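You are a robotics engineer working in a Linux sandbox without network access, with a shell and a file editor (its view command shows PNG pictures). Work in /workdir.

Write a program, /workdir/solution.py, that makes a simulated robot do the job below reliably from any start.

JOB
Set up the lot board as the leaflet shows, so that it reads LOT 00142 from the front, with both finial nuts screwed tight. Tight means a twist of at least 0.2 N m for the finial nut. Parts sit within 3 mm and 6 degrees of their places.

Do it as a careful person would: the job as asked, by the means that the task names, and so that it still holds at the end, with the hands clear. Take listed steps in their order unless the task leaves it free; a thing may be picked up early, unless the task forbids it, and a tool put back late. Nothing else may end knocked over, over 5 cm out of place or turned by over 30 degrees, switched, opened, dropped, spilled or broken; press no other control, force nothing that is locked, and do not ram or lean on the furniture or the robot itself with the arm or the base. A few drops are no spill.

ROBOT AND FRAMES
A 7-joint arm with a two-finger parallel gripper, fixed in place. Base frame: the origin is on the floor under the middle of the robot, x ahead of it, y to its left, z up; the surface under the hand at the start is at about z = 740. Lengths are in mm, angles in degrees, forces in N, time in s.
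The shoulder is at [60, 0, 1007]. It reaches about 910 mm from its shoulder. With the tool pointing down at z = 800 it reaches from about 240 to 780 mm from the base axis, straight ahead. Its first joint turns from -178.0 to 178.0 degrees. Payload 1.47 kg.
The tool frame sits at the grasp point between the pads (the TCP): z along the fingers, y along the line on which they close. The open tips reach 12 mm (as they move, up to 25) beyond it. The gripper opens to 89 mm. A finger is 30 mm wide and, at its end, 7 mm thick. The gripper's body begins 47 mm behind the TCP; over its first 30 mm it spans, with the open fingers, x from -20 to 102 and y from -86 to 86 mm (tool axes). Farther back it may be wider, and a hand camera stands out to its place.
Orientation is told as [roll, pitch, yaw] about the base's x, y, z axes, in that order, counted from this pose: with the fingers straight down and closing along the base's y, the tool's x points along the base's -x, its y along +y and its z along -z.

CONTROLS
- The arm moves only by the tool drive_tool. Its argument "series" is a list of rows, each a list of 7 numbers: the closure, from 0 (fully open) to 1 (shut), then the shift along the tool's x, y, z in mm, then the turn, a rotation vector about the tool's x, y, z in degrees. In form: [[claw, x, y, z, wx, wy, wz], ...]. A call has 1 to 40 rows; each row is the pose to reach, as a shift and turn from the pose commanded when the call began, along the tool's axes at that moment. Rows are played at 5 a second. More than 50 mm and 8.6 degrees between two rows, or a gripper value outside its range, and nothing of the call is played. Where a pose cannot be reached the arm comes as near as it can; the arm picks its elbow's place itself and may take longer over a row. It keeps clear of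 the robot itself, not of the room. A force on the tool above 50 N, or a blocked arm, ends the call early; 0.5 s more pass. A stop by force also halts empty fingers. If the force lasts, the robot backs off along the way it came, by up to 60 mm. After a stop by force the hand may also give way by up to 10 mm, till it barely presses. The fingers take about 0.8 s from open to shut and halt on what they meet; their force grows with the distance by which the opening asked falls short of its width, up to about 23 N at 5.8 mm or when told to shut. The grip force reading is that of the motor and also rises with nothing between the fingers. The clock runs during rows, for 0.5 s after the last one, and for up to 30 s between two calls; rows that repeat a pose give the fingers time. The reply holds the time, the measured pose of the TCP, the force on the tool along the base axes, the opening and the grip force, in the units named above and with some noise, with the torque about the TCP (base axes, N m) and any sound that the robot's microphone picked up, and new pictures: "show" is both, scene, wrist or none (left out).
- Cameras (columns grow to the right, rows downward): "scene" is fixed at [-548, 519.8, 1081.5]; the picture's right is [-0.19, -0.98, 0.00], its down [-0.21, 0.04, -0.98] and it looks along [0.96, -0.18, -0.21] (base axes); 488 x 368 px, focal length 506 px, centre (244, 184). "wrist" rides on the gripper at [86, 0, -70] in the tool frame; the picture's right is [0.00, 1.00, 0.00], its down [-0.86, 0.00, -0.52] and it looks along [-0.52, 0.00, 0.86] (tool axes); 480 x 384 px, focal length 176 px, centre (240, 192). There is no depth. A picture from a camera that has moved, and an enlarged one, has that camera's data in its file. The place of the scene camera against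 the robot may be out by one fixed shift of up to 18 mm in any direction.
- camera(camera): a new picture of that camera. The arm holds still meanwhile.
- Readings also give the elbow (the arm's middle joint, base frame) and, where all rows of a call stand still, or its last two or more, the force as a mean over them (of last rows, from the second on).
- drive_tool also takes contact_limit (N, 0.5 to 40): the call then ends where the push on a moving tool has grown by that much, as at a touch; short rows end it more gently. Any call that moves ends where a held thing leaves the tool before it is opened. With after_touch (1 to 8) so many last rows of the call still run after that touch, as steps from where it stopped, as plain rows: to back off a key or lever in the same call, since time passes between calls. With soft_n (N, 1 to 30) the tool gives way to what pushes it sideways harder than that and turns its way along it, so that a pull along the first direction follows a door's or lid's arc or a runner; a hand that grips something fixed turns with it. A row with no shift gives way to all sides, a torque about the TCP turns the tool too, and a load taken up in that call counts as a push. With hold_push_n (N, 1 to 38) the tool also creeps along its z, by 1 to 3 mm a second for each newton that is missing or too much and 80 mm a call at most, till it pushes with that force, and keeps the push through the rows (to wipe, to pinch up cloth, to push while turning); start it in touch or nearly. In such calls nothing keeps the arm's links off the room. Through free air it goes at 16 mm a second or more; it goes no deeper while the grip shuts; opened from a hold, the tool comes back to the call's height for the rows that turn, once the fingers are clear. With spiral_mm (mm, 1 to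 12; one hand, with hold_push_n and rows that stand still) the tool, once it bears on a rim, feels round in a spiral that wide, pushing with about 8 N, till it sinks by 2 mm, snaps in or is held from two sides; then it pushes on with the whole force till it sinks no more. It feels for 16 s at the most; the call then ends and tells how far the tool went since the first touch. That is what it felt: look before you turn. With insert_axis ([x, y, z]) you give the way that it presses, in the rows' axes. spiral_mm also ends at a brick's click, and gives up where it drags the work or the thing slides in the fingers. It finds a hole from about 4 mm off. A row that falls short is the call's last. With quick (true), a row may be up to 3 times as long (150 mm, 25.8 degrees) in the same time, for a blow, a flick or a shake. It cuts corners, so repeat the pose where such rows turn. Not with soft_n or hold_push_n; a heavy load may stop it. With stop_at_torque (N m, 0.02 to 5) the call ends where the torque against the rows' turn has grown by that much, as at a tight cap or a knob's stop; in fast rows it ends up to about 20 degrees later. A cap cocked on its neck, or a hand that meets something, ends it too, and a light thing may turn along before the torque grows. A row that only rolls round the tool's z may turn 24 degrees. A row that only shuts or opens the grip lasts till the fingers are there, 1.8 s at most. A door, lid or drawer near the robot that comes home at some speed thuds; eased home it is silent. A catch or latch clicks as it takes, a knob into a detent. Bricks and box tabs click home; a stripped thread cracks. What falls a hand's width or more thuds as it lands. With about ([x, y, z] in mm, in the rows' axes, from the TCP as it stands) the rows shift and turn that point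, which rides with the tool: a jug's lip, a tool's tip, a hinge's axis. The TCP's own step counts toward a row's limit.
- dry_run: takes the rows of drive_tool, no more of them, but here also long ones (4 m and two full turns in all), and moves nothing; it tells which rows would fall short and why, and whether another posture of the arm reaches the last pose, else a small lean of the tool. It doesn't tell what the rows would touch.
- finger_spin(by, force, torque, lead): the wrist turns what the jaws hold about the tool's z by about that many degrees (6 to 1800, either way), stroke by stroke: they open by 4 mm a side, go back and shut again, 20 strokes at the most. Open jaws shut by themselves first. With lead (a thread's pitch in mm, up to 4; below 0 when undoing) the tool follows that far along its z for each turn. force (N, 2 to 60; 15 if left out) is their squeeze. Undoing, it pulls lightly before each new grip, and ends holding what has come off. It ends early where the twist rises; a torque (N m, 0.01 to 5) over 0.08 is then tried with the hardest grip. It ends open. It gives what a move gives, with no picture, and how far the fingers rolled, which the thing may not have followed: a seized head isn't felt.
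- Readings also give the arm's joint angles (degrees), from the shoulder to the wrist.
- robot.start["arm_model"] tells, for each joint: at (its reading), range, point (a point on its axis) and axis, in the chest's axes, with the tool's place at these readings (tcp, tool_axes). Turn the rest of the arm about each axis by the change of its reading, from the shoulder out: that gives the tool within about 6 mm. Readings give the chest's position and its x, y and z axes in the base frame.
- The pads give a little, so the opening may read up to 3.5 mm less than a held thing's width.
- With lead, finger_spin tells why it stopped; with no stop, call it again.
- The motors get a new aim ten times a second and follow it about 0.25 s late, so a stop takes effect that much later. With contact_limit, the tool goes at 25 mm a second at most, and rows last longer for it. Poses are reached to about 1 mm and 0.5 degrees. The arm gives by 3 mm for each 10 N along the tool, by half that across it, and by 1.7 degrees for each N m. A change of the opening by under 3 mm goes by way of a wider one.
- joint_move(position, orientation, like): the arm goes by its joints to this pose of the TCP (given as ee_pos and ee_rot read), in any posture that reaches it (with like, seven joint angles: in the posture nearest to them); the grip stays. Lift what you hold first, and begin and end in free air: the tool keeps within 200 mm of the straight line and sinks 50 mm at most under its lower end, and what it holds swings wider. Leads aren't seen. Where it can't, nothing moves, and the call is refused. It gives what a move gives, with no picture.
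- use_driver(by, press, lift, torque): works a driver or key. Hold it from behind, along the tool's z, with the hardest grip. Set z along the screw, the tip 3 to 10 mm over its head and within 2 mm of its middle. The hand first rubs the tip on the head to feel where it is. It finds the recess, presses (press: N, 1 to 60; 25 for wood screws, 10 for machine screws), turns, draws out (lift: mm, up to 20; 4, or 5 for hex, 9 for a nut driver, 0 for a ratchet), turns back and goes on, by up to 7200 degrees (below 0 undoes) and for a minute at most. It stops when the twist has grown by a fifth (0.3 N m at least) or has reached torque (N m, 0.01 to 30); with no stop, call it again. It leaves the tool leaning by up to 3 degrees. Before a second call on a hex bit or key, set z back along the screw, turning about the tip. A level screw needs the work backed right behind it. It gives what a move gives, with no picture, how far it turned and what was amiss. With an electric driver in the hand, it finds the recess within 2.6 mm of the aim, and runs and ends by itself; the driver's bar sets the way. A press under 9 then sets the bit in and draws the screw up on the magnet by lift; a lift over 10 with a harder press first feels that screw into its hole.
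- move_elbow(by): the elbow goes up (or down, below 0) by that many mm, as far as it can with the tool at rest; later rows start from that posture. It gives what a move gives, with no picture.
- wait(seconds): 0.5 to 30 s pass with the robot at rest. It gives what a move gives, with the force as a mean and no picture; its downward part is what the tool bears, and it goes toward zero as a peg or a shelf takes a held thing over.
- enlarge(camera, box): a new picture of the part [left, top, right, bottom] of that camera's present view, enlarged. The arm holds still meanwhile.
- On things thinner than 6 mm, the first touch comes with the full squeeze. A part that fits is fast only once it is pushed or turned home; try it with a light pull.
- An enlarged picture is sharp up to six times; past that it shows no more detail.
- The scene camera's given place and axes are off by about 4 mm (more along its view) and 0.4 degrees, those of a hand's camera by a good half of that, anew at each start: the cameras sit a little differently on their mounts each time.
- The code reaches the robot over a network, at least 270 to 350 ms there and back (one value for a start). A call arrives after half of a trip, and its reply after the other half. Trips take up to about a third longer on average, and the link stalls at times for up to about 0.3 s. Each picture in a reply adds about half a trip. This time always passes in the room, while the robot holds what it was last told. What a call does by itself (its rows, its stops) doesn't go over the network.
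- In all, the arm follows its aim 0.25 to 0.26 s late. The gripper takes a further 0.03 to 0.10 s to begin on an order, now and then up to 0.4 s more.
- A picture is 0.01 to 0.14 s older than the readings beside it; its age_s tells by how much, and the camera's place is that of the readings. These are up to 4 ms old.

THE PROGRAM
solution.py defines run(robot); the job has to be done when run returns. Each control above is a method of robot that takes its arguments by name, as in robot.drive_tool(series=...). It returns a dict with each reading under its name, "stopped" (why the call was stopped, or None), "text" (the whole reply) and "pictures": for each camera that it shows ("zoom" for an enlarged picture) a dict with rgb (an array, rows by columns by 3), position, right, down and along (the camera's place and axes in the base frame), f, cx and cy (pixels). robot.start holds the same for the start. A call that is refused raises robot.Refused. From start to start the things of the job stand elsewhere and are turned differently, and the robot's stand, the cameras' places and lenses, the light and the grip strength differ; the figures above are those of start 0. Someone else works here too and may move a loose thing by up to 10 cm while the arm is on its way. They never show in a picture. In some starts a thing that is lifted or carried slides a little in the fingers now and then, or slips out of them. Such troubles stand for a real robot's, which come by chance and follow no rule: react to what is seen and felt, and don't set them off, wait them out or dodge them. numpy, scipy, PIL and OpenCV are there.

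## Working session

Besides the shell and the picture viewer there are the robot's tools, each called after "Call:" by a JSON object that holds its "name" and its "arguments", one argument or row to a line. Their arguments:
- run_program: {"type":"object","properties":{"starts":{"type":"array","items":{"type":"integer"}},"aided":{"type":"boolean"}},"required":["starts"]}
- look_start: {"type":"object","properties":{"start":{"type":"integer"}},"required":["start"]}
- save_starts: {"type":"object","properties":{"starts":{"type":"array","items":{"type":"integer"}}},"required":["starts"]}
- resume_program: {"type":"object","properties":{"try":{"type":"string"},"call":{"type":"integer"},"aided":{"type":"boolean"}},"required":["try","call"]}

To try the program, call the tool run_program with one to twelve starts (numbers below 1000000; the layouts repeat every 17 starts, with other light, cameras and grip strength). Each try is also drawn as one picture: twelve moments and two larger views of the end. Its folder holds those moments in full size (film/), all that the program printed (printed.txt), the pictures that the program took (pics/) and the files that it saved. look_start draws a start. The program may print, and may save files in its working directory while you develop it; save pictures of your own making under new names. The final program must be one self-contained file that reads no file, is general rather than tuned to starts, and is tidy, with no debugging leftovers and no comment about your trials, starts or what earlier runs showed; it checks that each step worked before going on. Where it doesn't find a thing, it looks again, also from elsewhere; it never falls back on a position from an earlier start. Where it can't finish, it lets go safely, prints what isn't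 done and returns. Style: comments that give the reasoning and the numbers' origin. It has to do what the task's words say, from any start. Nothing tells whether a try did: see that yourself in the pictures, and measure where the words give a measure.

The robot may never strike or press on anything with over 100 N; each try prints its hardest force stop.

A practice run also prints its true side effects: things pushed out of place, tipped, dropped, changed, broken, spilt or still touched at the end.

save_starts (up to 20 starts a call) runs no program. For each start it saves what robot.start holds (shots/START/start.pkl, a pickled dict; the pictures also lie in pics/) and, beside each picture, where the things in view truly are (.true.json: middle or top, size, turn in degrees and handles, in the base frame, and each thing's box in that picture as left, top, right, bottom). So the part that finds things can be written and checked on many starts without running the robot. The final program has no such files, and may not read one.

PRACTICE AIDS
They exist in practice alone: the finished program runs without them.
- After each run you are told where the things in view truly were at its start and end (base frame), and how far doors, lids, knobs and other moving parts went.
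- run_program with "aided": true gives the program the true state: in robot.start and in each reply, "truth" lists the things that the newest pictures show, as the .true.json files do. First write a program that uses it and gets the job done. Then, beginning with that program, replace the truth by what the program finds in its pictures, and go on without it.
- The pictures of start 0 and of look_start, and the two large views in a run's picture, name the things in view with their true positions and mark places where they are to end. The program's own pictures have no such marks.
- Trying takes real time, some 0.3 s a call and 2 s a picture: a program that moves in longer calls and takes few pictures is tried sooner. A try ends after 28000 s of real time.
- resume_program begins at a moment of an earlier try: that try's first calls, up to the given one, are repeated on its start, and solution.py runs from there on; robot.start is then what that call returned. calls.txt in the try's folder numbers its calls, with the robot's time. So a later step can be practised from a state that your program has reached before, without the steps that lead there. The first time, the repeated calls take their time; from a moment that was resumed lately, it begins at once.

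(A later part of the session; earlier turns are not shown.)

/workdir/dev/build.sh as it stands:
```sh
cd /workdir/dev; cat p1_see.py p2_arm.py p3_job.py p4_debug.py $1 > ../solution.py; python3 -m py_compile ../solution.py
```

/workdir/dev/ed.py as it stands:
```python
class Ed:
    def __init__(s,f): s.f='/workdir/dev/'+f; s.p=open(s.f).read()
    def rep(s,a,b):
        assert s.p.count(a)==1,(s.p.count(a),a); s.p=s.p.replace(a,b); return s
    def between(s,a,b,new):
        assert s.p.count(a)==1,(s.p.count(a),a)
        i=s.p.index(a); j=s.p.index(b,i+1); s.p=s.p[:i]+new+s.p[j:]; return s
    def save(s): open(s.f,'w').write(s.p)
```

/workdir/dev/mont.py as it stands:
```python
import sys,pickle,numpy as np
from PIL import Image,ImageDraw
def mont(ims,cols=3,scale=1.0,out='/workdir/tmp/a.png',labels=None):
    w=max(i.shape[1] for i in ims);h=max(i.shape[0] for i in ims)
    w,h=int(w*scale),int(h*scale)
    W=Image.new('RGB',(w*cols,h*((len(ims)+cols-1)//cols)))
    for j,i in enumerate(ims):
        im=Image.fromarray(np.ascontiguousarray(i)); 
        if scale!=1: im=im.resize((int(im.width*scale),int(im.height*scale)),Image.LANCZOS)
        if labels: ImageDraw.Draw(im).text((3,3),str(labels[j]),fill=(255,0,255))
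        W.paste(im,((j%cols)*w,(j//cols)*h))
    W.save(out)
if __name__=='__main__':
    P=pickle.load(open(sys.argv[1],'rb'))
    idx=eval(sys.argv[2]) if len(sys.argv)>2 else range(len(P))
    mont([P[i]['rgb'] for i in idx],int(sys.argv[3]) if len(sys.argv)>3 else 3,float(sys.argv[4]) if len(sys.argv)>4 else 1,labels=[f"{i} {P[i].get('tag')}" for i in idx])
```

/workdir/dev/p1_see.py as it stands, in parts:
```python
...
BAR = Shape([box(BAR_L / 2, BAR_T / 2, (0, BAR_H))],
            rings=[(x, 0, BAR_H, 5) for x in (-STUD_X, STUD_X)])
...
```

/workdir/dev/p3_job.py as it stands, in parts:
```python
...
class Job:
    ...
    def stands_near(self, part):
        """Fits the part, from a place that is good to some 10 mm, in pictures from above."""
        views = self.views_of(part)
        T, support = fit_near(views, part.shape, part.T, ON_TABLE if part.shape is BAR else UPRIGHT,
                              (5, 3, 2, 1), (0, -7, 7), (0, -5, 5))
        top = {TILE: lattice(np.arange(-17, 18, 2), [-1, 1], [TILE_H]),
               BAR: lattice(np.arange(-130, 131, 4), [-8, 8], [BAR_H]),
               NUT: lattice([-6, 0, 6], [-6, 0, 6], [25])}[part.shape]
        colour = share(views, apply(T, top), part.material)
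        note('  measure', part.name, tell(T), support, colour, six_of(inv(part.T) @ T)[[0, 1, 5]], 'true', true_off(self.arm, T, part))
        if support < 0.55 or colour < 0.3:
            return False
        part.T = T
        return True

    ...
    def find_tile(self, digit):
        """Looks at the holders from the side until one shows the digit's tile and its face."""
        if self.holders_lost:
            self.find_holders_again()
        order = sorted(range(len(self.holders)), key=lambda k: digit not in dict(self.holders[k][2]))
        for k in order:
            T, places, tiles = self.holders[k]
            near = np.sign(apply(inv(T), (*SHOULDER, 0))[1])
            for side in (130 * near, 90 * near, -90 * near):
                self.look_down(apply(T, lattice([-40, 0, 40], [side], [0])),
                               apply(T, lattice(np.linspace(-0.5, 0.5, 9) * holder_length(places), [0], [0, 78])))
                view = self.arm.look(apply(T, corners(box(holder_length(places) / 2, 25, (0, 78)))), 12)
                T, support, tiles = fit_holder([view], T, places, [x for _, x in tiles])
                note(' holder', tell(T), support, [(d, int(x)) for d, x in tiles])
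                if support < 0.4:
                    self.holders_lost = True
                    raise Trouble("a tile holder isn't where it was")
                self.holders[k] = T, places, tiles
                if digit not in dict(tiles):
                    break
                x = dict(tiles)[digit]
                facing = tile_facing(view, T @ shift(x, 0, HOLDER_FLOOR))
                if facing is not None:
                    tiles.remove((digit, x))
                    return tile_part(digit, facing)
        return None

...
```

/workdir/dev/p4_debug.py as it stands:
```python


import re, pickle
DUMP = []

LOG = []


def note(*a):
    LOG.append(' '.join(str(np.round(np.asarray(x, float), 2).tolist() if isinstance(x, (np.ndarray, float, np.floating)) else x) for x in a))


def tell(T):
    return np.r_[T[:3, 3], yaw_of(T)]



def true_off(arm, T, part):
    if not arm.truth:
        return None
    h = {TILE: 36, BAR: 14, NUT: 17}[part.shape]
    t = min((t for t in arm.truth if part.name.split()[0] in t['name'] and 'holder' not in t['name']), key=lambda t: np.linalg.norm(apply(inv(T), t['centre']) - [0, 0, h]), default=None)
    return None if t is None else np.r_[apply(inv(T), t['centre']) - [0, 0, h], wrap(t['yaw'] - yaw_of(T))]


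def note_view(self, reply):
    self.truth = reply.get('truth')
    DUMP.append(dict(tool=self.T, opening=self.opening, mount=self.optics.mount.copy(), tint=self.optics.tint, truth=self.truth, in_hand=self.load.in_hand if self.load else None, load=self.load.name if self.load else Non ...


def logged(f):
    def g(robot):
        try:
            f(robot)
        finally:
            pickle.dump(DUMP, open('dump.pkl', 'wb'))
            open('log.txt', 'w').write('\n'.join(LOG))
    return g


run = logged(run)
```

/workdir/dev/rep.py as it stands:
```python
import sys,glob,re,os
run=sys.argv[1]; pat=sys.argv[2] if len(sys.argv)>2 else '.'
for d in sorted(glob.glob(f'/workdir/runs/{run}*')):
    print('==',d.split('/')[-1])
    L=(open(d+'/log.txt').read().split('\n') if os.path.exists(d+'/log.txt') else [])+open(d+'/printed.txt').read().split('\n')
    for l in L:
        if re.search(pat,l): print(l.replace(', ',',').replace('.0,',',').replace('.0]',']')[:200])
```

```bash
cd /workdir/dev && python3 - <<'E'
from ed import Ed
Ed('p3_job.py').rep("                if support < 0.4:\n                    self.holders_lost = True","                if support < 0.3:\n                    self.holders_lost = True").rep("        if support < 0.55 or colour < 0.3:","        if support < (0.48 if part.shape is BAR else 0.55) or colour < 0.3:      # wood shows its edges less").save()
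E
cd /workdir && sh dev/build.sh && cat dev/stats.py | head -40
```

```text
import sys,glob,re,ast,numpy as np
rows={}
def add(k,v,d): rows.setdefault(k,[]).append((v,d))
for run in sys.argv[1:]:
  for d in sorted(glob.glob(f'/workdir/runs/{run}*')):
    s=d.split('start')[1]
    for l in open(d+'/log.txt').read().split('\n'):
        l=l.strip(); t=re.sub(r'\[[^\]]*\]+','@',l).split()
        try:
            if l.startswith('calibrate'): add('calib support',float(t[3]),s); add('calib brass',float(t[5]),s)
            elif l.startswith('frame'): add('frame support',float(t[2]),s)
            elif l.startswith('measure'): add('measure sup '+t[1],float(t[4]),s); add('measure col '+t[1],float(t[5]),s)
            elif l.startswith('last look'): add('last look',float(t[2]),s)
            elif l.startswith('holder '): add('holder',float(t[2]),s)
            elif l.startswith('reads'): add('reads',float(t[2]),s)
            elif l.startswith('pressed'): add('pressed',float(t[1]),s)
            elif l.startswith('ink'): add('ink '+('hi' if float(t[1])>.035 else 'lo'),float(t[1]),s)
            elif l.startswith('paler'): add('paler '+('hi' if float(t[1])>.27 else 'lo'),float(t[1]),s)
            elif l.startswith('borne'): add('borne',float(t[1]),s)
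            elif l.startswith('holes'): add('holes',float(t[1]),s)
            elif l.startswith('studs'): add('studs',float(t[1]),s)
            elif l.startswith('grip '): add('grip room '+t[1],float(t[6]),s)
            elif l.startswith('held'): add('held '+t[1],float(t[3]),s)
        except Exception as e: print('?',l[:80])
for k,v in sorted(rows.items()):
    v.sort(); print(f'{k:22s} n={len(v):3d} low',' '.join(f'{a:g}({b})' for a,b in v[:4]),' med',np.median([a for a,_ in v]).round(2),' high',' '.join(f'{a:g}({b})' for a,b in v[-2:]))
```

Call:
{"name": "run_program", "arguments": {
  "starts": [90,91,92,93,94,95,96,97,98,99,100,101]
}}

```text
start 90: the program ran to its end; ended at 1041 s after 424 calls; force stops 0; side effects: lb finial on the floor; picture: runs/034_start90/film.png
truly, at the start (base frame, mm): lot board frame middle [419.0, 316.0, 809.0], turned 141.0 degrees; number zero tile middle [206.0, 569.0, 782.0], turned -25.0 degrees; number zero tile middle [738.0, 41.0, 782.0], turned -35.0 degrees; number one tile middle [601.0, 139.0, 782.0], turned -35.0 degrees; number four tile middle [155.0, 592.0, 782.0], turned -25.0 degrees; number two tile middle [647.0, 106.0, 782.0], turned -35.0 degrees; header bar middle [544.0, 377.0, 754.0], turned -45.0 degrees; finial nut middle [347.0, 220.0, 757.0], turned -157.0 degrees; finial nut middle [479.0, 106.0, 757.0], turned -156.0 degrees; number nine tile middle [692.0, 74.0, 782.0], turned -35.0 degrees; tile holder middle [670.0, 90.0, 752.0], turned -35.0 degrees
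truly, at the end (base frame, mm): lot board frame middle [419.0, 316.0, 809.0], turned 141.0 degrees; number zero tile middle [457.0, 285.0, 800.0], turned 141.0 degrees; number zero tile middle [496.0, 253.0, 800.0], turned 141.0 degrees; number one tile middle [419.0, 316.0, 800.0], turned 141.0 degrees; number four tile middle [380.0, 348.0, 800.0], turned 141.0 degrees; number two tile middle [341.0, 380.0, 800.0], turned 141.0 degrees; header bar middle [418.0, 317.0, 852.0], turned 141.0 degrees; finial nut middle [529.0, 227.0, 883.0], turned -45.0 degrees
Trying again: the finial nut slipped out of the fingers.
Trying again: the finial nut isn't to be seen.
Trying again: the finial nut isn't to be seen.
Trying again: the finial nut isn't to be seen.
Trying again: the finial nut isn't to be seen.
Trying again: the finial nut isn't to be seen.
Trying again: the finial nut isn't to be seen.
Trying again: the finial nut isn't to be seen.
Stopped: the step has failed eight times. Not done: the right finial nut.

start 91: the program ran to its end; ended at 979 s after 325 calls; force stops 0; side effects: none; picture: runs/034_start91/film.png
truly, at the start (base frame, mm): lot board frame middle [427.0, -126.0, 809.0], turned -93.0 degrees; number zero tile middle [459.0, 162.0, 782.0], turned -72.0 degrees; number zero tile middle [479.0, -551.0, 782.0], turned -114.0 degrees; number one tile middle [548.0, -397.0, 782.0], turned -114.0 degrees; number four tile middle [442.0, 216.0, 782.0], turned -72.0 degrees; number two tile middle [525.0, -448.0, 782.0], turned -114.0 degrees; header bar middle [264.0, -286.0, 754.0], turned -98.0 degrees; finial nut middle [321.0, 51.0, 757.0], turned 93.0 degrees; finial nut middle [357.0, -402.0, 757.0], turned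 60.0 degrees; number seven tile middle [476.0, 109.0, 782.0], turned -72.0 degrees; tile holder middle [459.0, 162.0, 752.0], turned -72.0 degrees; leaflet middle [703.0, -167.0, 873.0], turned -90.0 degrees
truly, at the end (base frame, mm): lot board frame middle [427.0, -126.0, 809.0], turned -93.0 degrees; number four tile middle [424.0, -176.0, 800.0], turned -93.0 degrees; number two tile middle [422.0, -226.0, 800.0], turned -93.0 degrees; header bar middle [428.0, -126.0, 852.0], turned -93.0 degrees; finial nut middle [435.0, 16.0, 883.0], turned -30.0 degrees; finial nut middle [419.0, -268.0, 883.0], turned -167.0 degrees
Done: the board reads LOT 00142, and both finial nuts are tight.

start 92: the program ran to its end; ended at 982 s after 332 calls; force stops 0; side effects: none; picture: runs/034_start92/film.png
truly, at the start (base frame, mm): lot board frame middle [334.0, 440.0, 809.0], turned -58.0 degrees; number zero tile middle [65.0, 629.0, 782.0], turned -13.0 degrees; number zero tile middle [537.0, 93.0, 782.0], turned -55.0 degrees; number one tile middle [439.0, 230.0, 782.0], turned -55.0 degrees; number four tile middle [11.0, 642.0, 782.0], turned -13.0 degrees; number two tile middle [472.0, 184.0, 782.0], turned -55.0 degrees; header bar middle [207.0, 403.0, 754.0], turned 133.0 degrees; finial nut middle [-1.0, 466.0, 757.0], turned -65.0 degrees; finial nut middle [337.0, 221.0, 757.0], turned 43.0 degrees; number nine tile middle [504.0, 138.0, 782.0], turned -55.0 degrees; tile holder middle [488.0, 161.0, 752.0], turned -55.0 degrees; leaflet middle [549.0, 521.0, 873.0], turned -41.0 degrees
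truly, at the end (base frame, mm): lot board frame middle [334.0, 440.0, 809.0], turned -59.0 degrees; number zero tile middle [308.0, 482.0, 800.0], turned -59.0 degrees; number zero tile middle [282.0, 525.0, 800.0], turned -59.0 degrees; number one tile middle [333.0, 440.0, 800.0], turned -59.0 degrees; number four tile middle [360.0, 398.0, 800.0], turned -59.0 degrees; number two tile middle [386.0, 354.0, 800.0], turned -59.0 degrees; header bar middle [333.0, 440.0, 852.0], turned -59.0 degrees; finial nut middle [260.0, 561.0, 883.0], turned 117.0 degrees; finial nut middle [408.0, 319.0, 883.0], turned 134.0 degrees
Done: the board reads LOT 00142, and both finial nuts are tight.

start 93: the program ran to its end; ended at 995 s after 322 calls; force stops 0; side effects: none; picture: runs/034_start93/film.png
truly, at the start (base frame, mm): lot board frame middle [506.0, -123.0, 809.0], turned -89.0 degrees; number zero tile middle [469.0, 187.0, 782.0], turned -85.0 degrees; number zero tile middle [536.0, -525.0, 782.0], turned -69.0 degrees; number one tile middle [475.0, -369.0, 782.0], turned -69.0 degrees; number four tile middle [464.0, 243.0, 782.0], turned -85.0 degrees; number two tile middle [496.0, -421.0, 782.0], turned -69.0 degrees; header bar middle [383.0, -63.0, 754.0], turned 96.0 degrees; finial nut middle [329.0, 124.0, 757.0], turned -179.0 degrees; finial nut middle [290.0, -249.0, 757.0], turned -173.0 degrees; number seven tile middle [474.0, 131.0, 782.0], turned -85.0 degrees; tile holder middle [469.0, 187.0, 752.0], turned -85.0 degrees
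truly, at the end (base frame, mm): lot board frame middle [505.0, -123.0, 809.0], turned -89.0 degrees; number zero tile middle [505.0, -74.0, 800.0], turned -89.0 degrees; number zero tile middle [504.0, -23.0, 800.0], turned -89.0 degrees; number one tile middle [505.0, -123.0, 800.0], turned -89.0 degrees; number four tile middle [506.0, -174.0, 800.0], turned -89.0 degrees; number two tile middle [507.0, -223.0, 800.0], turned -89.0 degrees; header bar middle [505.0, -124.0, 852.0], turned -89.0 degrees; finial nut middle [503.0, 19.0, 883.0], turned 31.0 degrees; finial nut middle [508.0, -265.0, 883.0], turned -53.0 degrees
Done: the board reads LOT 00142, and both finial nuts are tight.

start 94: the program ran to its end; ended at 945 s after 314 calls; force stops 0; side effects: none; picture: runs/034_start94/film.png
truly, at the start (base frame, mm): lot board frame middle [457.0, 414.0, 809.0], turned -41.0 degrees; number zero tile middle [193.0, 584.0, 782.0], turned -42.0 degrees; number zero tile middle [694.0, 100.0, 782.0], turned -64.0 degrees; number one tile middle [620.0, 251.0, 782.0], turned -64.0 degrees; number four tile middle [151.0, 622.0, 782.0], turned -42.0 degrees; number two tile middle [645.0, 200.0, 782.0], turned -64.0 degrees; header bar middle [341.0, 268.0, 754.0], turned -39.0 degrees; finial nut middle [246.0, 442.0, 757.0], turned 154.0 degrees; finial nut middle [489.0, 113.0, 757.0], turned 61.0 degrees; leaflet middle [625.0, 561.0, 873.0], turned -45.0 degrees; number nine tile middle [670.0, 150.0, 782.0], turned -64.0 degrees; tile holder middle [657.0, 175.0, 752.0], turned -64.0 degrees; number seven tile middle [234.0, 547.0, 782.0], turned -42.0 degrees
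truly, at the end (base frame, mm): lot board frame middle [457.0, 414.0, 809.0], turned -41.0 degrees; number zero tile middle [419.0, 447.0, 800.0], turned -41.0 degrees; number zero tile middle [381.0, 479.0, 800.0], turned -41.0 degrees; number one tile middle [456.0, 414.0, 800.0], turned -41.0 degrees; number four tile middle [494.0, 381.0, 800.0], turned -41.0 degrees; number two tile middle [532.0, 349.0, 800.0], turned -41.0 degrees; header bar middle [458.0, 414.0, 852.0], turned -41.0 degrees; finial nut middle [349.0, 507.0, 883.0], turned -37.0 degrees; finial nut middle [565.0, 322.0, 883.0], turned 170.0 degrees
Done: the board reads LOT 00142, and both finial nuts are tight.

start 95: the program ran to its end; ended at 1512 s after 368 calls; force stops 0; side effects: none; picture: runs/034_start95/film.png
truly, at the start (base frame, mm): lot board frame middle [345.0, 434.0, 809.0], turned -61.0 degrees; number zero tile middle [110.0, 660.0, 782.0], turned -69.0 degrees; number zero tile middle [631.0, 111.0, 782.0], turned -68.0 degrees; number one tile middle [569.0, 267.0, 782.0], turned -68.0 degrees; number four tile middle [90.0, 713.0, 782.0], turned -69.0 degrees; number two tile middle [590.0, 215.0, 782.0], turned -68.0 degrees; header bar middle [247.0, 329.0, 754.0], turned 138.0 degrees; finial nut middle [87.0, 539.0, 757.0], turned -12.0 degrees; finial nut middle [437.0, 167.0, 757.0], turned 157.0 degrees; number seven tile middle [130.0, 608.0, 782.0], turned -69.0 degrees; tile holder middle [110.0, 660.0, 752.0], turned -69.0 degrees
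truly, at the end (base frame, mm): lot board frame middle [343.0, 433.0, 809.0], turned -62.0 degrees; number zero tile middle [319.0, 477.0, 800.0], turned -62.0 degrees; number zero tile middle [295.0, 521.0, 800.0], turned -62.0 degrees; number one tile middle [343.0, 433.0, 800.0], turned -62.0 degrees; number four tile middle [367.0, 389.0, 800.0], turned -62.0 degrees; number two tile middle [391.0, 345.0, 800.0], turned -62.0 degrees; header bar middle [344.0, 433.0, 852.0], turned -62.0 degrees; finial nut middle [275.0, 558.0, 883.0], turned 42.0 degrees; finial nut middle [410.0, 308.0, 883.0], turned -131.0 degrees
Trying again: the header bar has moved.
Done: the board reads LOT 00142, and both finial nuts are tight.

start 96: the program ran to its end; ended at 940 s after 312 calls; force stops 0; side effects: none; picture: runs/034_start96/film.png
truly, at the start (base frame, mm): lot board frame middle [370.0, 463.0, 809.0], turned -51.0 degrees; number zero tile middle [94.0, 663.0, 782.0], turned -29.0 degrees; number zero tile middle [662.0, 171.0, 782.0], turned -39.0 degrees; number one tile middle [532.0, 278.0, 782.0], turned -39.0 degrees; number four tile middle [45.0, 690.0, 782.0], turned -29.0 degrees; number two tile middle [575.0, 242.0, 782.0], turned -39.0 degrees; header bar middle [283.0, 366.0, 754.0], turned 125.0 degrees; finial nut middle [149.0, 387.0, 757.0], turned 91.0 degrees; finial nut middle [379.0, 169.0, 757.0], turned -154.0 degrees; number nine tile middle [619.0, 207.0, 782.0], turned -39.0 degrees; tile holder middle [597.0, 225.0, 752.0], turned -39.0 degrees
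truly, at the end (base frame, mm): lot board frame middle [370.0, 463.0, 809.0], turned -51.0 degrees; number zero tile middle [338.0, 501.0, 800.0], turned -51.0 degrees; number zero tile middle [307.0, 540.0, 800.0], turned -51.0 degrees; number one tile middle [370.0, 462.0, 800.0], turned -51.0 degrees; number four tile middle [402.0, 424.0, 800.0], turned -51.0 degrees; number two tile middle [432.0, 385.0, 800.0], turned -51.0 degrees; header bar middle [370.0, 462.0, 852.0], turned -51.0 degrees; finial nut middle [281.0, 573.0, 883.0], turned -49.0 degrees; finial nut middle [459.0, 352.0, 883.0], turned -69.0 degrees
Done: the board reads LOT 00142, and both finial nuts are tight.

start 97: the program ran to its end; ended at 964 s after 316 calls; force stops 0; side effects: none; picture: runs/034_start97/film.png
truly, at the start (base frame, mm): lot board frame middle [408.0, 355.0, 809.0], turned -41.0 degrees; number zero tile middle [225.0, 579.0, 782.0], turned -35.0 degrees; number zero tile middle [690.0, 94.0, 782.0], turned -50.0 degrees; number one tile middle [582.0, 222.0, 782.0], turned -50.0 degrees; number four tile middle [179.0, 611.0, 782.0], turned -35.0 degrees; number two tile middle [618.0, 179.0, 782.0], turned -50.0 degrees; header bar middle [387.0, 216.0, 754.0], turned -43.0 degrees; finial nut middle [156.0, 458.0, 757.0], turned 59.0 degrees; finial nut middle [587.0, 102.0, 757.0], turned 132.0 degrees; number seven tile middle [271.0, 547.0, 782.0], turned -35.0 degrees; leaflet middle [652.0, 429.0, 873.0], turned -29.0 degrees; tile holder middle [225.0, 579.0, 752.0], turned -35.0 degrees
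truly, at the end (base frame, mm): lot board frame middle [407.0, 354.0, 809.0], turned -41.0 degrees; number zero tile middle [370.0, 387.0, 800.0], turned -41.0 degrees; number zero tile middle [332.0, 420.0, 800.0], turned -41.0 degrees; number one tile middle [407.0, 354.0, 800.0], turned -41.0 degrees; number four tile middle [445.0, 321.0, 800.0], turned -41.0 degrees; number two tile middle [482.0, 289.0, 800.0], turned -41.0 degrees; header bar middle [408.0, 355.0, 852.0], turned -41.0 degrees; finial nut middle [300.0, 448.0, 883.0], turned -71.0 degrees; finial nut middle [514.0, 261.0, 883.0], turned 30.0 degrees
Done: the board reads LOT 00142, and both finial nuts are tight.

start 98: the program ran to its end; ended at 1259 s after 522 calls; force stops 0; side effects: none; picture: runs/034_start98/film.png
truly, at the start (base frame, mm): lot board frame middle [444.0, 278.0, 809.0], turned 147.0 degrees; number zero tile middle [270.0, 548.0, 782.0], turned -33.0 degrees; number zero tile middle [711.0, -67.0, 782.0], turned -64.0 degrees; number one tile middle [636.0, 83.0, 782.0], turned -64.0 degrees; number four tile middle [223.0, 579.0, 782.0], turned -33.0 degrees; number two tile middle [661.0, 33.0, 782.0], turned -64.0 degrees; header bar middle [370.0, 119.0, 754.0], turned -40.0 degrees; finial nut middle [193.0, 320.0, 757.0], turned -129.0 degrees; finial nut middle [513.0, -41.0, 757.0], turned 109.0 degrees; number seven tile middle [317.0, 517.0, 782.0], turned -33.0 degrees; tile holder middle [270.0, 548.0, 752.0], turned -33.0 degrees; leaflet middle [590.0, 411.0, 873.0], turned -46.0 degrees
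truly, at the end (base frame, mm): lot board frame middle [410.0, 293.0, 809.0], turned 149.0 degrees; header bar middle [410.0, 293.0, 852.0], turned 149.0 degrees; finial nut middle [196.0, 320.0, 757.0], turned -150.0 degrees; finial nut middle [532.0, 219.0, 883.0], turned -116.0 degrees
Trying again: the finial nut doesn't go over its stud.
Trying again: a stud can't be made out.
Trying again: the finial nut doesn't go over its stud.
Trying again: a stud can't be made out.
Trying again: a stud can't be made out.
Trying again: the finial nut doesn't go over its stud.
Trying again: the finial nut doesn't go over its stud.
Trying again: a stud can't be made out.
Stopped: the step has failed eight times. Not done: the right finial nut.

start 99: the program ran to its end; ended at 457 s after 161 calls; force stops 0; side effects: none; picture: runs/034_start99/film.png
truly, at the start (base frame, mm): lot board frame middle [408.0, 433.0, 809.0], turned -52.0 degrees; number zero tile middle [200.0, 628.0, 782.0], turned -62.0 degrees; number zero tile middle [692.0, 107.0, 782.0], turned -65.0 degrees; number one tile middle [621.0, 259.0, 782.0], turned -65.0 degrees; number four tile middle [174.0, 677.0, 782.0], turned -62.0 degrees; number two tile middle [644.0, 209.0, 782.0], turned -65.0 degrees; header bar middle [347.0, 322.0, 754.0], turned 129.0 degrees; finial nut middle [148.0, 522.0, 757.0], turned 111.0 degrees; finial nut middle [476.0, 140.0, 757.0], turned 62.0 degrees; number seven tile middle [227.0, 578.0, 782.0], turned -62.0 degrees; tile holder middle [200.0, 628.0, 752.0], turned -62.0 degrees
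truly, at the end (base frame, mm): lot board frame middle [408.0, 433.0, 809.0], turned -52.0 degrees; number zero tile middle [200.0, 628.0, 782.0], turned -62.0 degrees; number zero tile middle [692.0, 107.0, 782.0], turned -65.0 degrees; number one tile middle [621.0, 259.0, 782.0], turned -65.0 degrees; number four tile middle [174.0, 677.0, 782.0], turned -62.0 degrees; number two tile middle [644.0, 209.0, 782.0], turned -65.0 degrees; header bar middle [347.0, 322.0, 754.0], turned 129.0 degrees; finial nut middle [148.0, 522.0, 757.0], turned 111.0 degrees; finial nut middle [476.0, 140.0, 757.0], turned 62.0 degrees
Trying again: the tile 0 has moved.
Trying again: the tile 0 has moved.
Trying again: the tile 0 has moved.
Trying again: the tile 0 has moved.
Trying again: the tile 0 has moved.
Trying again: the tile 0 has moved.
Trying again: the tile 0 has moved.
Trying again: the tile 0 has moved.
Stopped: the step has failed eight times. Not done: tile 0 in slot 1, tile 0 in slot 2, tile 1 in slot 3, tile 4 in slot 4, tile 2 in slot 5, reading the number, the header bar, the left finial nut, the right finial nut.

start 100: the program ran to its end; ended at 925 s after 308 calls; force stops 0; side effects: none; picture: runs/034_start100/film.png
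truly, at the start (base frame, mm): lot board frame middle [440.0, 326.0, 809.0], turned -36.0 degrees; number zero tile middle [179.0, 481.0, 782.0], turned -28.0 degrees; number zero tile middle [727.0, -2.0, 782.0], turned -37.0 degrees; number one tile middle [593.0, 100.0, 782.0], turned -37.0 degrees; number four tile middle [129.0, 507.0, 782.0], turned -28.0 degrees; number two tile middle [637.0, 66.0, 782.0], turned -37.0 degrees; header bar middle [334.0, 209.0, 754.0], turned -62.0 degrees; finial nut middle [138.0, 321.0, 757.0], turned 149.0 degrees; finial nut middle [447.0, 31.0, 757.0], turned 165.0 degrees; number seven tile middle [229.0, 455.0, 782.0], turned -28.0 degrees; tile holder middle [179.0, 481.0, 752.0], turned -28.0 degrees
truly, at the end (base frame, mm): lot board frame middle [440.0, 325.0, 809.0], turned -36.0 degrees; number zero tile middle [399.0, 354.0, 800.0], turned -36.0 degrees; number zero tile middle [359.0, 384.0, 800.0], turned -36.0 degrees; number one tile middle [440.0, 325.0, 800.0], turned -36.0 degrees; number four tile middle [481.0, 295.0, 800.0], turned -36.0 degrees; number two tile middle [521.0, 267.0, 800.0], turned -35.0 degrees; header bar middle [441.0, 326.0, 852.0], turned -36.0 degrees; finial nut middle [324.0, 408.0, 883.0], turned 24.0 degrees; finial nut middle [555.0, 242.0, 883.0], turned -66.0 degrees
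Done: the board reads LOT 00142, and both finial nuts are tight.

start 101: the program ran to its end; ended at 1016 s after 338 calls; force stops 0; side effects: none; picture: runs/034_start101/film.png
truly, at the start (base frame, mm): lot board frame middle [355.0, 469.0, 809.0], turned 132.0 degrees; number zero tile middle [172.0, 674.0, 782.0], turned -53.0 degrees; number zero tile middle [703.0, 216.0, 782.0], turned -15.0 degrees; number one tile middle [541.0, 260.0, 782.0], turned -15.0 degrees; number four tile middle [139.0, 719.0, 782.0], turned -53.0 degrees; number two tile middle [595.0, 245.0, 782.0], turned -15.0 degrees; header bar middle [267.0, 367.0, 754.0], turned -48.0 degrees; finial nut middle [97.0, 528.0, 757.0], turned 120.0 degrees; finial nut middle [482.0, 304.0, 757.0], turned 135.0 degrees; number nine tile middle [649.0, 231.0, 782.0], turned -15.0 degrees; tile holder middle [622.0, 238.0, 752.0], turned -15.0 degrees
truly, at the end (base frame, mm): lot board frame middle [355.0, 469.0, 809.0], turned 132.0 degrees; number zero tile middle [388.0, 432.0, 800.0], turned 132.0 degrees; number zero tile middle [422.0, 395.0, 800.0], turned 132.0 degrees; number one tile middle [355.0, 469.0, 800.0], turned 132.0 degrees; number four tile middle [321.0, 506.0, 800.0], turned 132.0 degrees; number two tile middle [287.0, 543.0, 800.0], turned 132.0 degrees; header bar middle [354.0, 469.0, 852.0], turned 132.0 degrees; finial nut middle [260.0, 574.0, 883.0], turned -33.0 degrees; finial nut middle [450.0, 363.0, 883.0], turned -63.0 degrees
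Done: the board reads LOT 00142, and both finial nuts are tight.
```

```bash
cd /workdir; python3 dev/rep.py 034_start99 . | head -50
```

```text
== 034_start99
survey 4 frame [411.6,437.17,740,-52.12] bar [351.66,325.19,740,128.96] nuts [479.92,141.51,740,-0] [149.92,522.51,740,-0] leaflet [509.92,477.51,740,-45]
walls (np.float64(-135.0),495)
holders ([662,184,740,115],4,[('0',-86),('9',-29),('2',28),('1',85)]) ([202,632,740,118],3,[('7',-56),('0',1),('4',58)])
calibrate 0 [408.72,434.93,740,-51.72] 0.64 [-0.53,-2.23,4.99,-0.41,0.16,0.23] 0.3
 holder [653.17,182.07,740,115.17] 0.67 [('0',-85),('9',-29),('2',27),('1',83)]
ink 0.29 False
  grip tile 0 52.5 -1.0 54.96 17.39 roll -105.69 -67.47
  measure tile 0 [692.17,103.66,746,-64.83] 1.0 1.0 [2.55,1.95,0] true None
  last look 0.57 [2.82,2.91]
TROUBLE the tile 0 has moved [691,103.4,838.5,-64.8] 85.7
found again tile holder
found again tile holder
 holder [658.54,182.32,740,115.44] 0.77 [('0',-83),('9',-29),('2',27),('1',84)]
ink 0.28 False
  grip tile 0 52.5 -1.0 72.01 15.5 roll -105.83 -67.47
  measure tile 0 [692.71,103.97,746,-64.56] 1.0 1.0 [2.43,-2.8,0] true None
  last look 0.92 [-5.55,2.63]
TROUBLE the tile 0 has moved [691.9,102.7,836.5,-64.7] 137.2
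found again tile holder
found again tile holder
 holder [658.41,181.97,740,115.44] 0.79 [('0',-83),('9',-29),('2',27),('1',84)]
ink 0.28 False
  grip tile 0 52.5 -1.0 73.52 15.34 roll -105.86 -67.47
  measure tile 0 [692.5,104.04,746,-64.56] 1.0 1.0 [2.02,-2.7,0] true None
  last look 0.77 [-5.14,2.75]
TROUBLE the tile 0 has moved [693.7,101.8,841.1,-64.7] 188.2
found again tile holder
found again tile holder
 holder [658.34,182.02,740,115.45] 0.74 [('0',-83),('9',-29),('2',28),('1',84)]
ink 0.28 False
  grip tile 0 52.5 -1.0 72.74 15.42 roll -105.86 -67.47
  measure tile 0 [692.57,103.72,746,-64.55] 1.0 1.0 [2.41,-2.73,0] true None
  last look 0.17 [-7.24,2.56]
TROUBLE the tile 0 has moved [692.5,102.8,838.2,-64.5] 240.4
found again tile holder
found again tile holder
 holder [658.38,181.86,740,115.42] 0.76 [('0',-82),('9',-29),('2',27),('1',84)]
ink 0.28 False
  grip tile 0 52.5 -1.0 65.04 16.24 roll -105.77 -67.47
  measure tile 0 [692.68,104.09,746,-64.58] 1.0 1.0 [2.96,-2.4,-0] true None
  last look 1.0 [-5.29,2.43]
TROUBLE the tile 0 has moved [692.3,103.8,838,-64.5] 291.7
found again tile holder
found again tile holder
 holder [658.28,181.99,740,115.43] 0.74 [('0',-83),('9',-29),('2',27),('1',84)]
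ink 0.28 False
  grip tile 0 52.5 -1.0 72.5 15.45 roll -105.85 -67.47
  measure tile 0 [693.01,104,746,-64.57] 1.0 1.0 [2.35,-2.13,-0] true None
  last look 1.0 [-5.51,2.23]
```

```bash
cd /workdir && python3 dev/rep.py 034_start98 . | sed -n '/header bar/,$p' | cut -c1-190 | head -130
```

```text
  measure header bar [370.3,118.13,740,140.29] 0.81 1.0 [0.37,0.34,0.11] true None
paler -0.04 True
  grip header bar 31.99 -0.87 10.09 78.76 roll -117.54 67.02
  sight stud_centre [0.38,0.81]
  sight stud_centre [0.24,0.1]
  studs 283.86 [0.31,0.46,-0.14]
  sight hole_centre [-0.4,0.9]
  sight hole_centre [-0,0.3]
  holes 284.4 [-0.2,0.6,-0.12] true None
  last look 0.74 [-0.45,0.28]
  gripped 22.2 [0.01,-0.25,-0.12,0.36,-0.2,0.24] [0.1,-0.1,-0.1]
  frame [444.05,277.19,740,147.2] 0.89 [-0.06,-0.03,-0.06]
  held header bar -0.06 0.85 far -8.86 0.35 22.2 true None
  true None
  aim False [[-0.02,-0.49],[-0.13,-0.66]]
  lowered 35.2 [[0.09,0.07],[0.12,0.11]] [-0.3,0.3,-1] [0,-0.01,-0.03]
  borne 0.01
  lowered 0.0
  pressed -0.1 [-0.7,-0.4,1.2]
stand up [-75,-12.5,107.9,121.4,14.9,55.2,57.4] 423.86
  sight stud_centre [0.02,0.06]
  grip finial nut 27.5 -1.0 0.06 60.46 roll -5.16 None
  measure finial nut [513.2,-41.57,740,180] 0.96 1.0 [1.24,0.52,0] true None
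  last look 1.0 [-0.07,0.83]
  gripped 25.6 [-0.3,-0.17,-0.1,-0.1,-0,0.3] [0.2,-0.8,-0.6]
  frame [444.06,276.87,740,147.38] 0.99 [-0.25,0.19,0.12]
  held finial nut -0.22 1.0 far -0.26 0.96 25.6 true None
  true None
  aim False [[-1.17,-0.15]]
  lowered 7.6 [[-0.17,-0.18]] [0.4,-1,-1.1] [-0.01,-0.01,-0.01]
  spin ['mean force: [0.13,-0.03,0.06]','ft_torque: [-0.01,-0.03,0]','fingers rolled: 720.0','strokes: 5'] [563.7,199.7,898.6,146.9] 38.6 631.7
  spin ['mean force: [-0.03,-0.18,-0.05]','ft_torque: [0.01,-0.02,-0.01]','fingers rolled: 720.0','strokes: 6'] [563.6,200.1,895.5,146.7] 38.6 682.1
  spin ['mean force: [-0.06,-0.05,-0.15]','ft_torque: [0.02,-0.01,0.03]','fingers rolled: 720.0','strokes: 6'] [562.6,200.5,894.2,146.7] 38.6 732.6
  spin ['mean force: [-0.02,-0.11,-0.15]','ft_torque: [0.03,0.02,0.03]','fingers rolled: 2.0','strokes: 2','stopped: the twist at the wrist rose to the torque asked for'] [563.8,199.8,896.1,
  pressed -0.4 [-0.2,-0.3,-0.5]
  sight stud_centre [-0.2,-0.45]
  grip finial nut 27.5 -1.0 0.08 49.5 roll 7.3 None
  measure finial nut [192.99,320.1,740,-120] 1.0 1.0 [-0.77,-0.97,-0] true None
  last look 0.99 [0.72,0.59]
  gripped 25.4 [-0.19,0.47,0.3,-0.1,-0.2,-0.1] [0.4,0,0.1]
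  frame [443.66,277.5,740,147.34] 1.0 [0.58,0.07,0.08]
  held finial nut -0.5 0.45 far -3.69 0.85 25.5 true None
  true None
  aim False [[-0.05,-0.3]]
  lowered 9.81 [[-0.51,0.25]] [0.4,-0.6,0.3] [-0.06,0.05,-0.01]
  held finial nut -2.58 0.93 far -2.69 0.88 25.5 true None
STOP stopped in row 3: it sank and bears again,or is held from two sides; the commanded pose is now the measured one [322.8,352,906.8,146.4] 25.5 813.7
  spiral 9.92 [2.7,3.7,-2.3] stopped in row 3: it sank and bears again,or is held from two sides; the commanded pose is now the measured one
  aim False [[0.43,-0.59]]
  lowered 6.51 [[0.01,0.37]] [-0.3,-0.2,-0.5] [-0.02,-0.02,-0.02]
TROUBLE the finial nut doesn't go over its stud [192.5,320.6,817.4,-119.7] 841.5
  patches [189,322,464] [291,404,148]
  loose [192.98,320.41,760.69] [0,-0.01,1] 0.91 0.95
  examine finial nut [193.01,320.45,756.39] [0,-0.01,1] true None
  sight stud_centre None
  frame [444.5,272.51,740,149.09] 0.14 [-2.82,3.81,1.83]
found again frame
  sight stud_centre None
  frame [409.3,292.38,740,-30.93] 0.93 [0.43,-0.18,-0.03]
TROUBLE a stud can't be made out [480.9,251.7,1057.9,147.34] 878.0
  sight stud_centre [-2.08,-1.31]
  grip finial nut 27.5 -1.0 1.18 30.6 roll -106.08 None
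  measure finial nut [193.09,320.36,740,-6.46] 0.99 1.0 [0.11,-0.04,0] true None
  last look 1.0 [0.22,0.26]
  gripped 25.8 [0.08,-0.07,-0.5,0.1,-0.1,-0.26] [-0.1,-0.3,-0.7]
  frame [410.28,292.25,740,-31.09] 0.98 [2.99,1.7,-0.17]
  held finial nut 0.09 0.95 far 0.09 0.95 25.8 true None
  true None
  aim True [[-0.62,0.68]]
  lowered 33.7 [[0.14,0.66]] [-0.3,-0.6,-0.5] [0.01,-0.01,-0.01]
  held finial nut 0.46 0.94 far -14.25 0.77 25.8 true None
  spiral 32.21 [2.3,-0.4,7.8] None
  aim False [[0.13,-0.17]]
  lowered 0.9 [[0.35,1.11]] [0.1,0.9,-0.4] [-0.02,-0.04,0.03]
TROUBLE the finial nut doesn't go over its stud [192.6,321.2,809.5,-6.2] 977.8
  patches [191,322,500]
  loose [194.37,321.04,760.76] [0,0,1] 0.9 0.95
  examine finial nut [194.35,321.04,756.46] [0,0,1] true None
  sight stud_centre None
  frame [407.7,293.02,740,-30.96] 0.88 [0.38,1.03,-0.03]
  sight stud_centre None
  frame [407.93,292.81,740,-30.96] 0.9 [0.31,-0.06,-0]
TROUBLE a stud can't be made out [580.4,189.3,1060.3,-30.96] 1003.3
  sight stud_centre None
  frame [407.89,292.85,740,-30.97] 0.88 [-0.06,0.01,-0.01]
  sight stud_centre None
  frame [407.77,292.88,740,-30.97] 0.96 [-0.12,-0.03,0.01]
TROUBLE a stud can't be made out [581.3,189.1,1060.4,-31.06] 1008.9
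  sight stud_centre None
  frame [407.79,292.89,740,-30.96] 0.95 [0.01,0.02,0]
  sight stud_centre [-0.59,-1.04]
  grip finial nut 27.5 -1.0 3.49 27.34 roll -100.92 None
  measure finial nut [194.59,320.8,740,-11.8] 1.0 1.0 [0.27,-0.18,-0] true None
  last look 1.0 [0.01,0.67]
  gripped 25.7 [0.15,0.27,0.5,0.1,0.1,-0.3] [0.3,0.4,0.3]
  frame [409.92,291.99,740,-30.99] 0.98 [2.87,1.36,-0.02]
  held finial nut -3.63 0.99 far -3.61 0.98 25.2 true None
  true None
  aim True [[-0.11,0.4]]
  lowered 32.77 [[1.06,0.38]] [-0.1,-0.4,-0.2] [-0.03,-0.02,0]
  held finial nut 0.28 1.0 far -14.38 0.83 25.2 true None
  spiral 30.77 [-1.6,2.1,6.1] None
  aim False [[0.78,0.57]]
  lowered 2.87 [[0.24,-0.09]] [-0.2,-0.4,-1.4] [0,-0.01,0.01]
TROUBLE the finial nut doesn't go over its stud [195,320.8,813.9,-11.8] 1107.9
  patches [194,320,440]
  loose [195.97,320.48,760.63] [-0.01,0.01,1] 0.94 0.97
  examine finial nut [195.95,320.52,756.33] [-0.01,0.01,1] true None
  sight stud_centre None
  frame [407.39,292.64,740,-30.94] 0.96 [0.38,0.62,0.02]
  sight stud_centre [-0.52,-0.37]
  grip finial nut 27.5 -1.0 12.51 24.15 roll -98.25 None
  measure finial nut [196.12,320.35,740,-14.74] 0.99 1.0 [0.18,-0.09,-0] true None
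  last look 1.0 [0.15,0.53]
  gripped 24.9 [-0.26,0.12,-0.4,0,0.1,-0.34] [0,0.5,-0.2]
  frame [410.22,292,740,-31.04] 0.99 [3.27,1.28,-0.1]
  held finial nut -1.59 0.99 far -1.6 0.97 24.9 true None
  true None
  aim True [[-0.29,0.14]]
  lowered 33.7 [[3.12,-0.37]] [-0.6,0.5,0.5] [-0.03,0,0.03]
  held finial nut -1.07 0.96 far -1.17 0.99 24.9 true None
  spiral 33.4 [-2.4,-1.5,6.9] None
  aim False [[0.41,-0.18]]
  lowered 2.4 [[0.1,-0.11]] [0.8,-0.9,-0.7] [-0.02,0.01,0.03]
TROUBLE the finial nut doesn't go over its stud [196,320.9,810.6,-14.4] 1224.7
  patches [196,320,432]
  loose [196.31,319.22,760.46] [0,-0.01,1] 0.9 0.96
  examine finial nut [196.31,319.27,756.16] [0,-0.01,1] true None
  sight stud_centre None
  frame [407.84,293.1,740,-30.95] 0.93 [0.66,1,-0]
```

```bash
cd /workdir && python3 dev/rep.py 034_start90 . | sed -n '/borne/,$p' | cut -c1-190 | head -50; cat dev/util.py
```

```text
  borne 0.03
  lowered -0.02
  pressed -0.2 [-0.1,0.1,1.1]
stand up [-72,-13.8,110.2,120.5,15.7,55.5,69] 427.59
  sight stud_centre [-0.18,0.11]
  grip finial nut 27.5 -1.0 0.01 46.87 roll -0.9 None
  measure finial nut [478.22,106.47,740,-165] 0.96 1.0 [-1.65,-1.38,0] true None
  last look 0.99 [0.02,0.58]
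  gripped 25.8 [0.21,0.65,-0.7,0,0.1,-0] [0.4,0.7,0.4]
  frame [417.31,314.98,740,141.53] 0.95 [-0.54,1.83,0.73]
  held finial nut -0.95 1.0 far -0.99 1.0 25.8 true None
  true None
  aim False [[-0.08,-0.05]]
  lowered 7.4 [[1.14,-0.62]] [0.9,0,-0.9] [-0.01,-0.02,-0.02]
  spin ['mean force: [0,0.2,-0.05]','ft_torque: [-0.01,-0.01,-0.01]','fingers rolled: 720.0','strokes: 5'] [528.3,226.7,897.6,139.9] 38.7 609.8
  spin ['mean force: [-0.01,0.02,0.06]','ft_torque: [-0.02,0,-0.01]','fingers rolled: 720.0','strokes: 6'] [528.9,226.5,896.6,140] 38.7 660.6
  spin ['mean force: [-0.09,0.22,-0.11]','ft_torque: [0.01,-0.03,-0.01]','fingers rolled: 720.0','strokes: 6'] [528.6,226.8,894.3,140] 38.7 711.2
  spin ['mean force: [0.05,-0.07,0.03]','ft_torque: [-0.01,-0.03,-0.03]','fingers rolled: 11.0','strokes: 2','stopped: the twist at the wrist rose to the torque asked for'] [528.8,226.6,896.
  pressed -0.3 [-0.1,0.1,0.4]
  sight stud_centre [1.57,0.09]
  grip finial nut 27.5 -1.0 0.58 37.47 roll 52.5 None
  measure finial nut [345.99,221.17,740,165] 0.99 0.99 [-0.33,-2.63,0] true None
  last look 0.98 [0.18,0.83]
  gripped 25.7 [0.32,-0.01,-0.8,-0.3,-0.2,-0.2] [0.2,0.2,1]
STOP stopped in row 6: the held thing left the tool; the commanded pose is now the measured one [346.5,219.7,948.8,165.2] 0.2 768.1
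DROP 768.1 [346.5,219.7,948.8,165.2]
TROUBLE the finial nut slipped out of the fingers [346.5,219.7,948.8,165.2] 768.1
  patches
  patches
  patches
  patches
  patches
  patches
  patches
  patches
  patches
TROUBLE the finial nut isn't to be seen [93.4,511.4,1048.4,-135.1] 807.4
  patches
  patches
  patches
  patches
  patches
  patches
  patches
  patches
  patches
TROUBLE the finial nut isn't to be seen [93.4,512.6,1043.3,-135.02] 843.5
  patches
  patches
  patches
import glob,json,os,pickle,numpy as np
from PIL import Image
from mont import mont
def load(run,skip_scene=True):
    out=[]
    d=(glob.glob(f'/workdir/runs/{run}') or glob.glob(f'/workdir/runs/{run}*'))[0]
    for f in sorted(glob.glob(d+'/pics/*.png'),key=lambda f:int(os.path.basename(f).split('_')[0])):
        if skip_scene and 'scene' in f: continue
        c=json.load(open(f[:-4]+'.json'))
        for k in ('position','right','down','along'): c[k]=np.array(c[k],float)
        c['rgb']=np.array(Image.open(f).convert('RGB')); c['tag']=os.path.basename(f)[:-4]
        out.append(c)
    return out
import cv2
from scipy.spatial.transform import Rotation as Rot
def Rz(a): return Rot.from_euler('z',a,degrees=True).as_matrix()
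def proj(c,P):
    d=np.asarray(P,float)-c['position']; z=d@c['along']
    return np.stack([c['cx']+c['f']*(d@c['right'])/z,c['cy']+c['f']*(d@c['down'])/z],-1)
def ortho(c,o,ax,ay,xr,yr,s,grid=10):
    xs=np.arange(xr[0],xr[1],1/s); ys=np.arange(yr[1],yr[0],-1/s)
    P=o+xs[None,:,None]*ax+ys[:,None,None]*ay
    uv=proj(c,P).astype(np.float32)-0.5
    im=cv2.remap(c['rgb'],uv[...,0],uv[...,1],cv2.INTER_CUBIC)
    im=(255*(im/255.)**0.7).astype(np.uint8)
    for x in range(int(np.ceil(xr[0]/grid))*grid,int(xr[1]),grid):
        u=int((x-xr[0])*s); im[::6,u]=(0,255,255); cv2.putText(im,str(x),(u+1,10),0,0.35,(0,255,0))
    for y in range(int(np.ceil(yr[0]/grid))*grid,int(yr[1]),grid):
        v=min(int((yr[1]-y)*s),im.shape[0]-1); im[v,::6]=(0,255,255); cv2.putText(im,str(y),(1,v-1),0,0.35,(0,255,0))
    return im
def truth(start):
    T={}
    for c in ('scene','wrist'):
        for t in json.load(open(f'/workdir/shots/{start%17}/pics/000_{c}.true.json'))['things']:
            T[(t['name'],tuple(t['centre']))]=t
    out={}
    for t in T.values(): out.setdefault(t['name'].replace('number ','').replace(' tile','').replace('lot board ','').replace('finial ','').replace(' bar',''),[]).append((np.array(t['centre']),t['yaw']))
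    return out
SURV=[(s,f'008_start{s}/') for s in (0,1,2)]+[(s,f'009_start{s}/') for s in (20,21,22,23,24,25,26,27,28,30,32,33)]
def views_of(S,pics,optics=None,opening=89):
    optics=optics or S.Optics()
    MOUNT=np.eye(4); MOUNT[:3]=np.c_[[0,1,0],[-.8563,0,-.5166],[-.5166,0,.8563],[86,0,-70]]
    V=[]
    for c in pics:
        v=S.View(c,np.eye(4),opening,optics); v=S.View(c,v.given@np.linalg.inv(MOUNT),opening,optics); v.rgb=c['rgb']; V.append(v)
    return V
def draw(S,v,items):
    im=(255*(v.rgb/255.)**.8).astype(np.uint8)
    for shape,T in items:
        P,_=shape.outline(S.apply(S.inv(T),v.eye())); W=S.apply(T,P); W=W[v.shows(W)]
        for u,w in v.project(W)[0]: im[int(w),int(u)]=(0,255,255); im[int(w)-1,int(u)]=(0,0,255)
    return im
def run_views(S,run):
    """all zoom views of a run with the dumped tool poses"""
    d=glob.glob(f'/workdir/runs/{run}*')[0]
    D=pickle.load(open(glob.glob(d+'/**/dump.pkl',recursive=True)[0],'rb'))
    P=[c for c in load(os.path.basename(d)) if 'zoom' in c['tag']]
    o=S.Optics(); o.mount=D[-1]['mount'].copy(); o.tint=D[-1]['tint']
    V=[]
    for c,e in zip(P,D):
        v=S.View(c,e['tool'],e['opening'],o); v.rgb=c['rgb']; v.tag=c['tag']; v.e=e; V.append(v)
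    return V
def recal(S,run):
    V=run_views(S,run); s=int(run.split('start')[1].strip('/')); T=truth(s); F=S.pose((*T['frame'][0][0][:2],740),T['frame'][0][1])
    n=[i for i,v in enumerate(V) if abs(v.tool[2,3]-1170)>3 and abs(v.tool[2,3]-1200)>3][0]
    V[0].optics.mount=np.zeros(6)
    F,sup=S.fit(V[n:n+8],S.frame_shape(),F,reaches=(6,5,4,3,2,1.5,1),calibrate=True)
    return V,F,T,n+8
```

View /workdir/runs/034_start98/film.png

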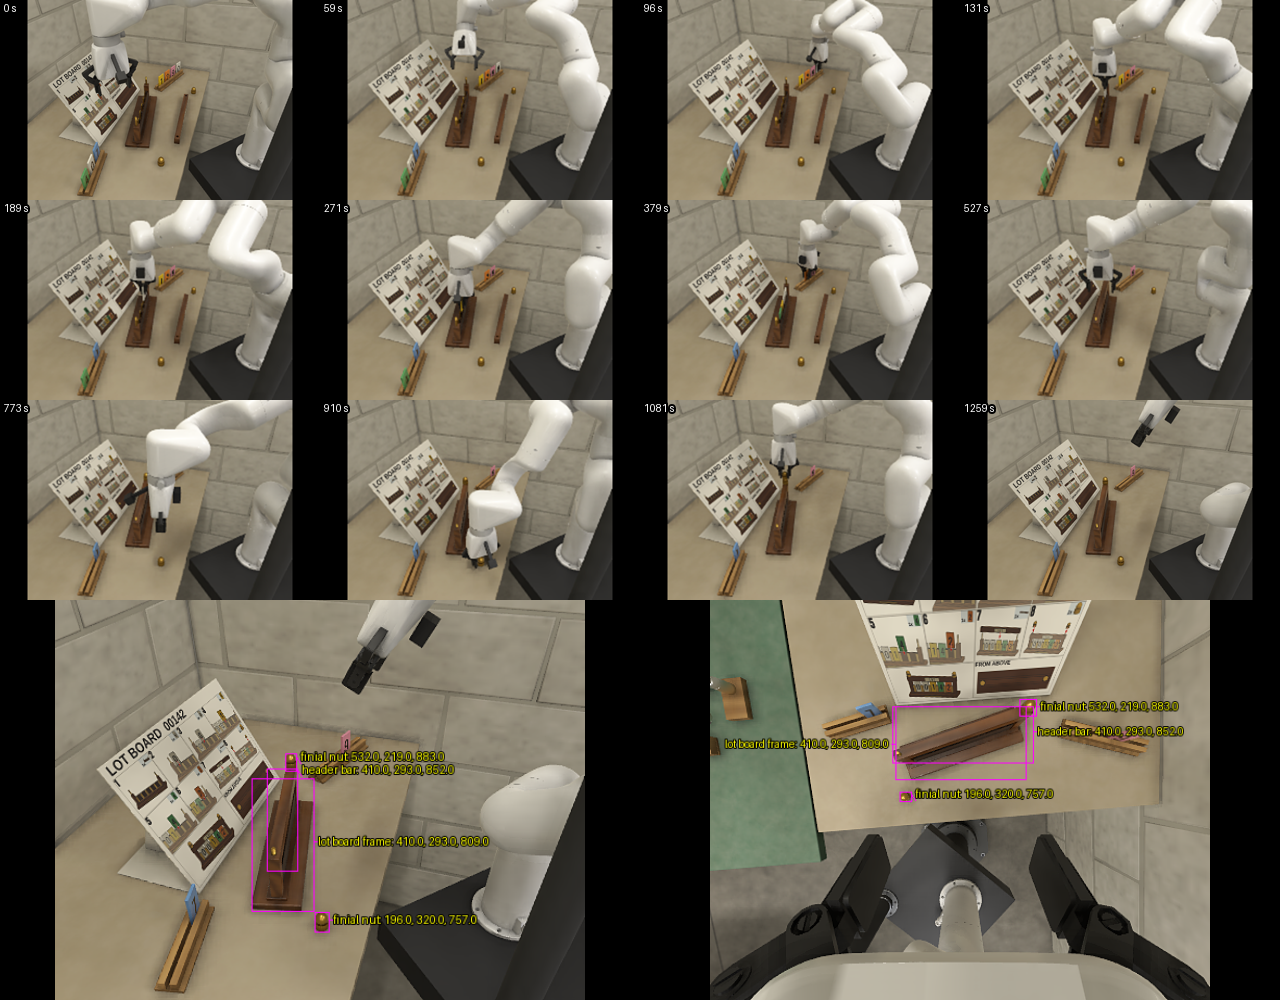

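```bash
cd /workdir && awk '$0 ~ /(80[0-9]|81[0-9]|82[0-9]|83[0-9]|84[0-9])\.[0-9]/' runs/034_start98/calls.txt | cut -c1-220 | head -30; sed -n 1,3p runs/034_start98/calls.txt | cut -c1-200; ls runs/034_start98/film
```

```text
302 800.3 s drive_tool
303 802.9 s drive_tool
304 806.1 s drive_tool
305 806.5 s enlarge
306 813.7 s drive_tool
307 815.4 s drive_tool
308 816.7 s drive_tool
309 821.9 s drive_tool
310 829.2 s drive_tool
311 830.3 s drive_tool
312 831.4 s drive_tool
313 832.5 s drive_tool
314 833.6 s drive_tool
315 838.1 s drive_tool
316 839.9 s drive_tool
317 841.5 s drive_tool
318 843.6 s drive_tool
319 845.7 s drive_tool
320 847.8 s drive_tool
321 848.1 s enlarge
1 1.7 s drive_tool
2 4.1 s drive_tool
3 7.5 s joint_move
00_0s.png
01_59s.png
02_96s.png
03_131s.png
04_189s.png
05_271s.png
06_379s.png
07_527s.png
08_773s.png
09_910s.png
10_1081s.png
11_1259s.png
```

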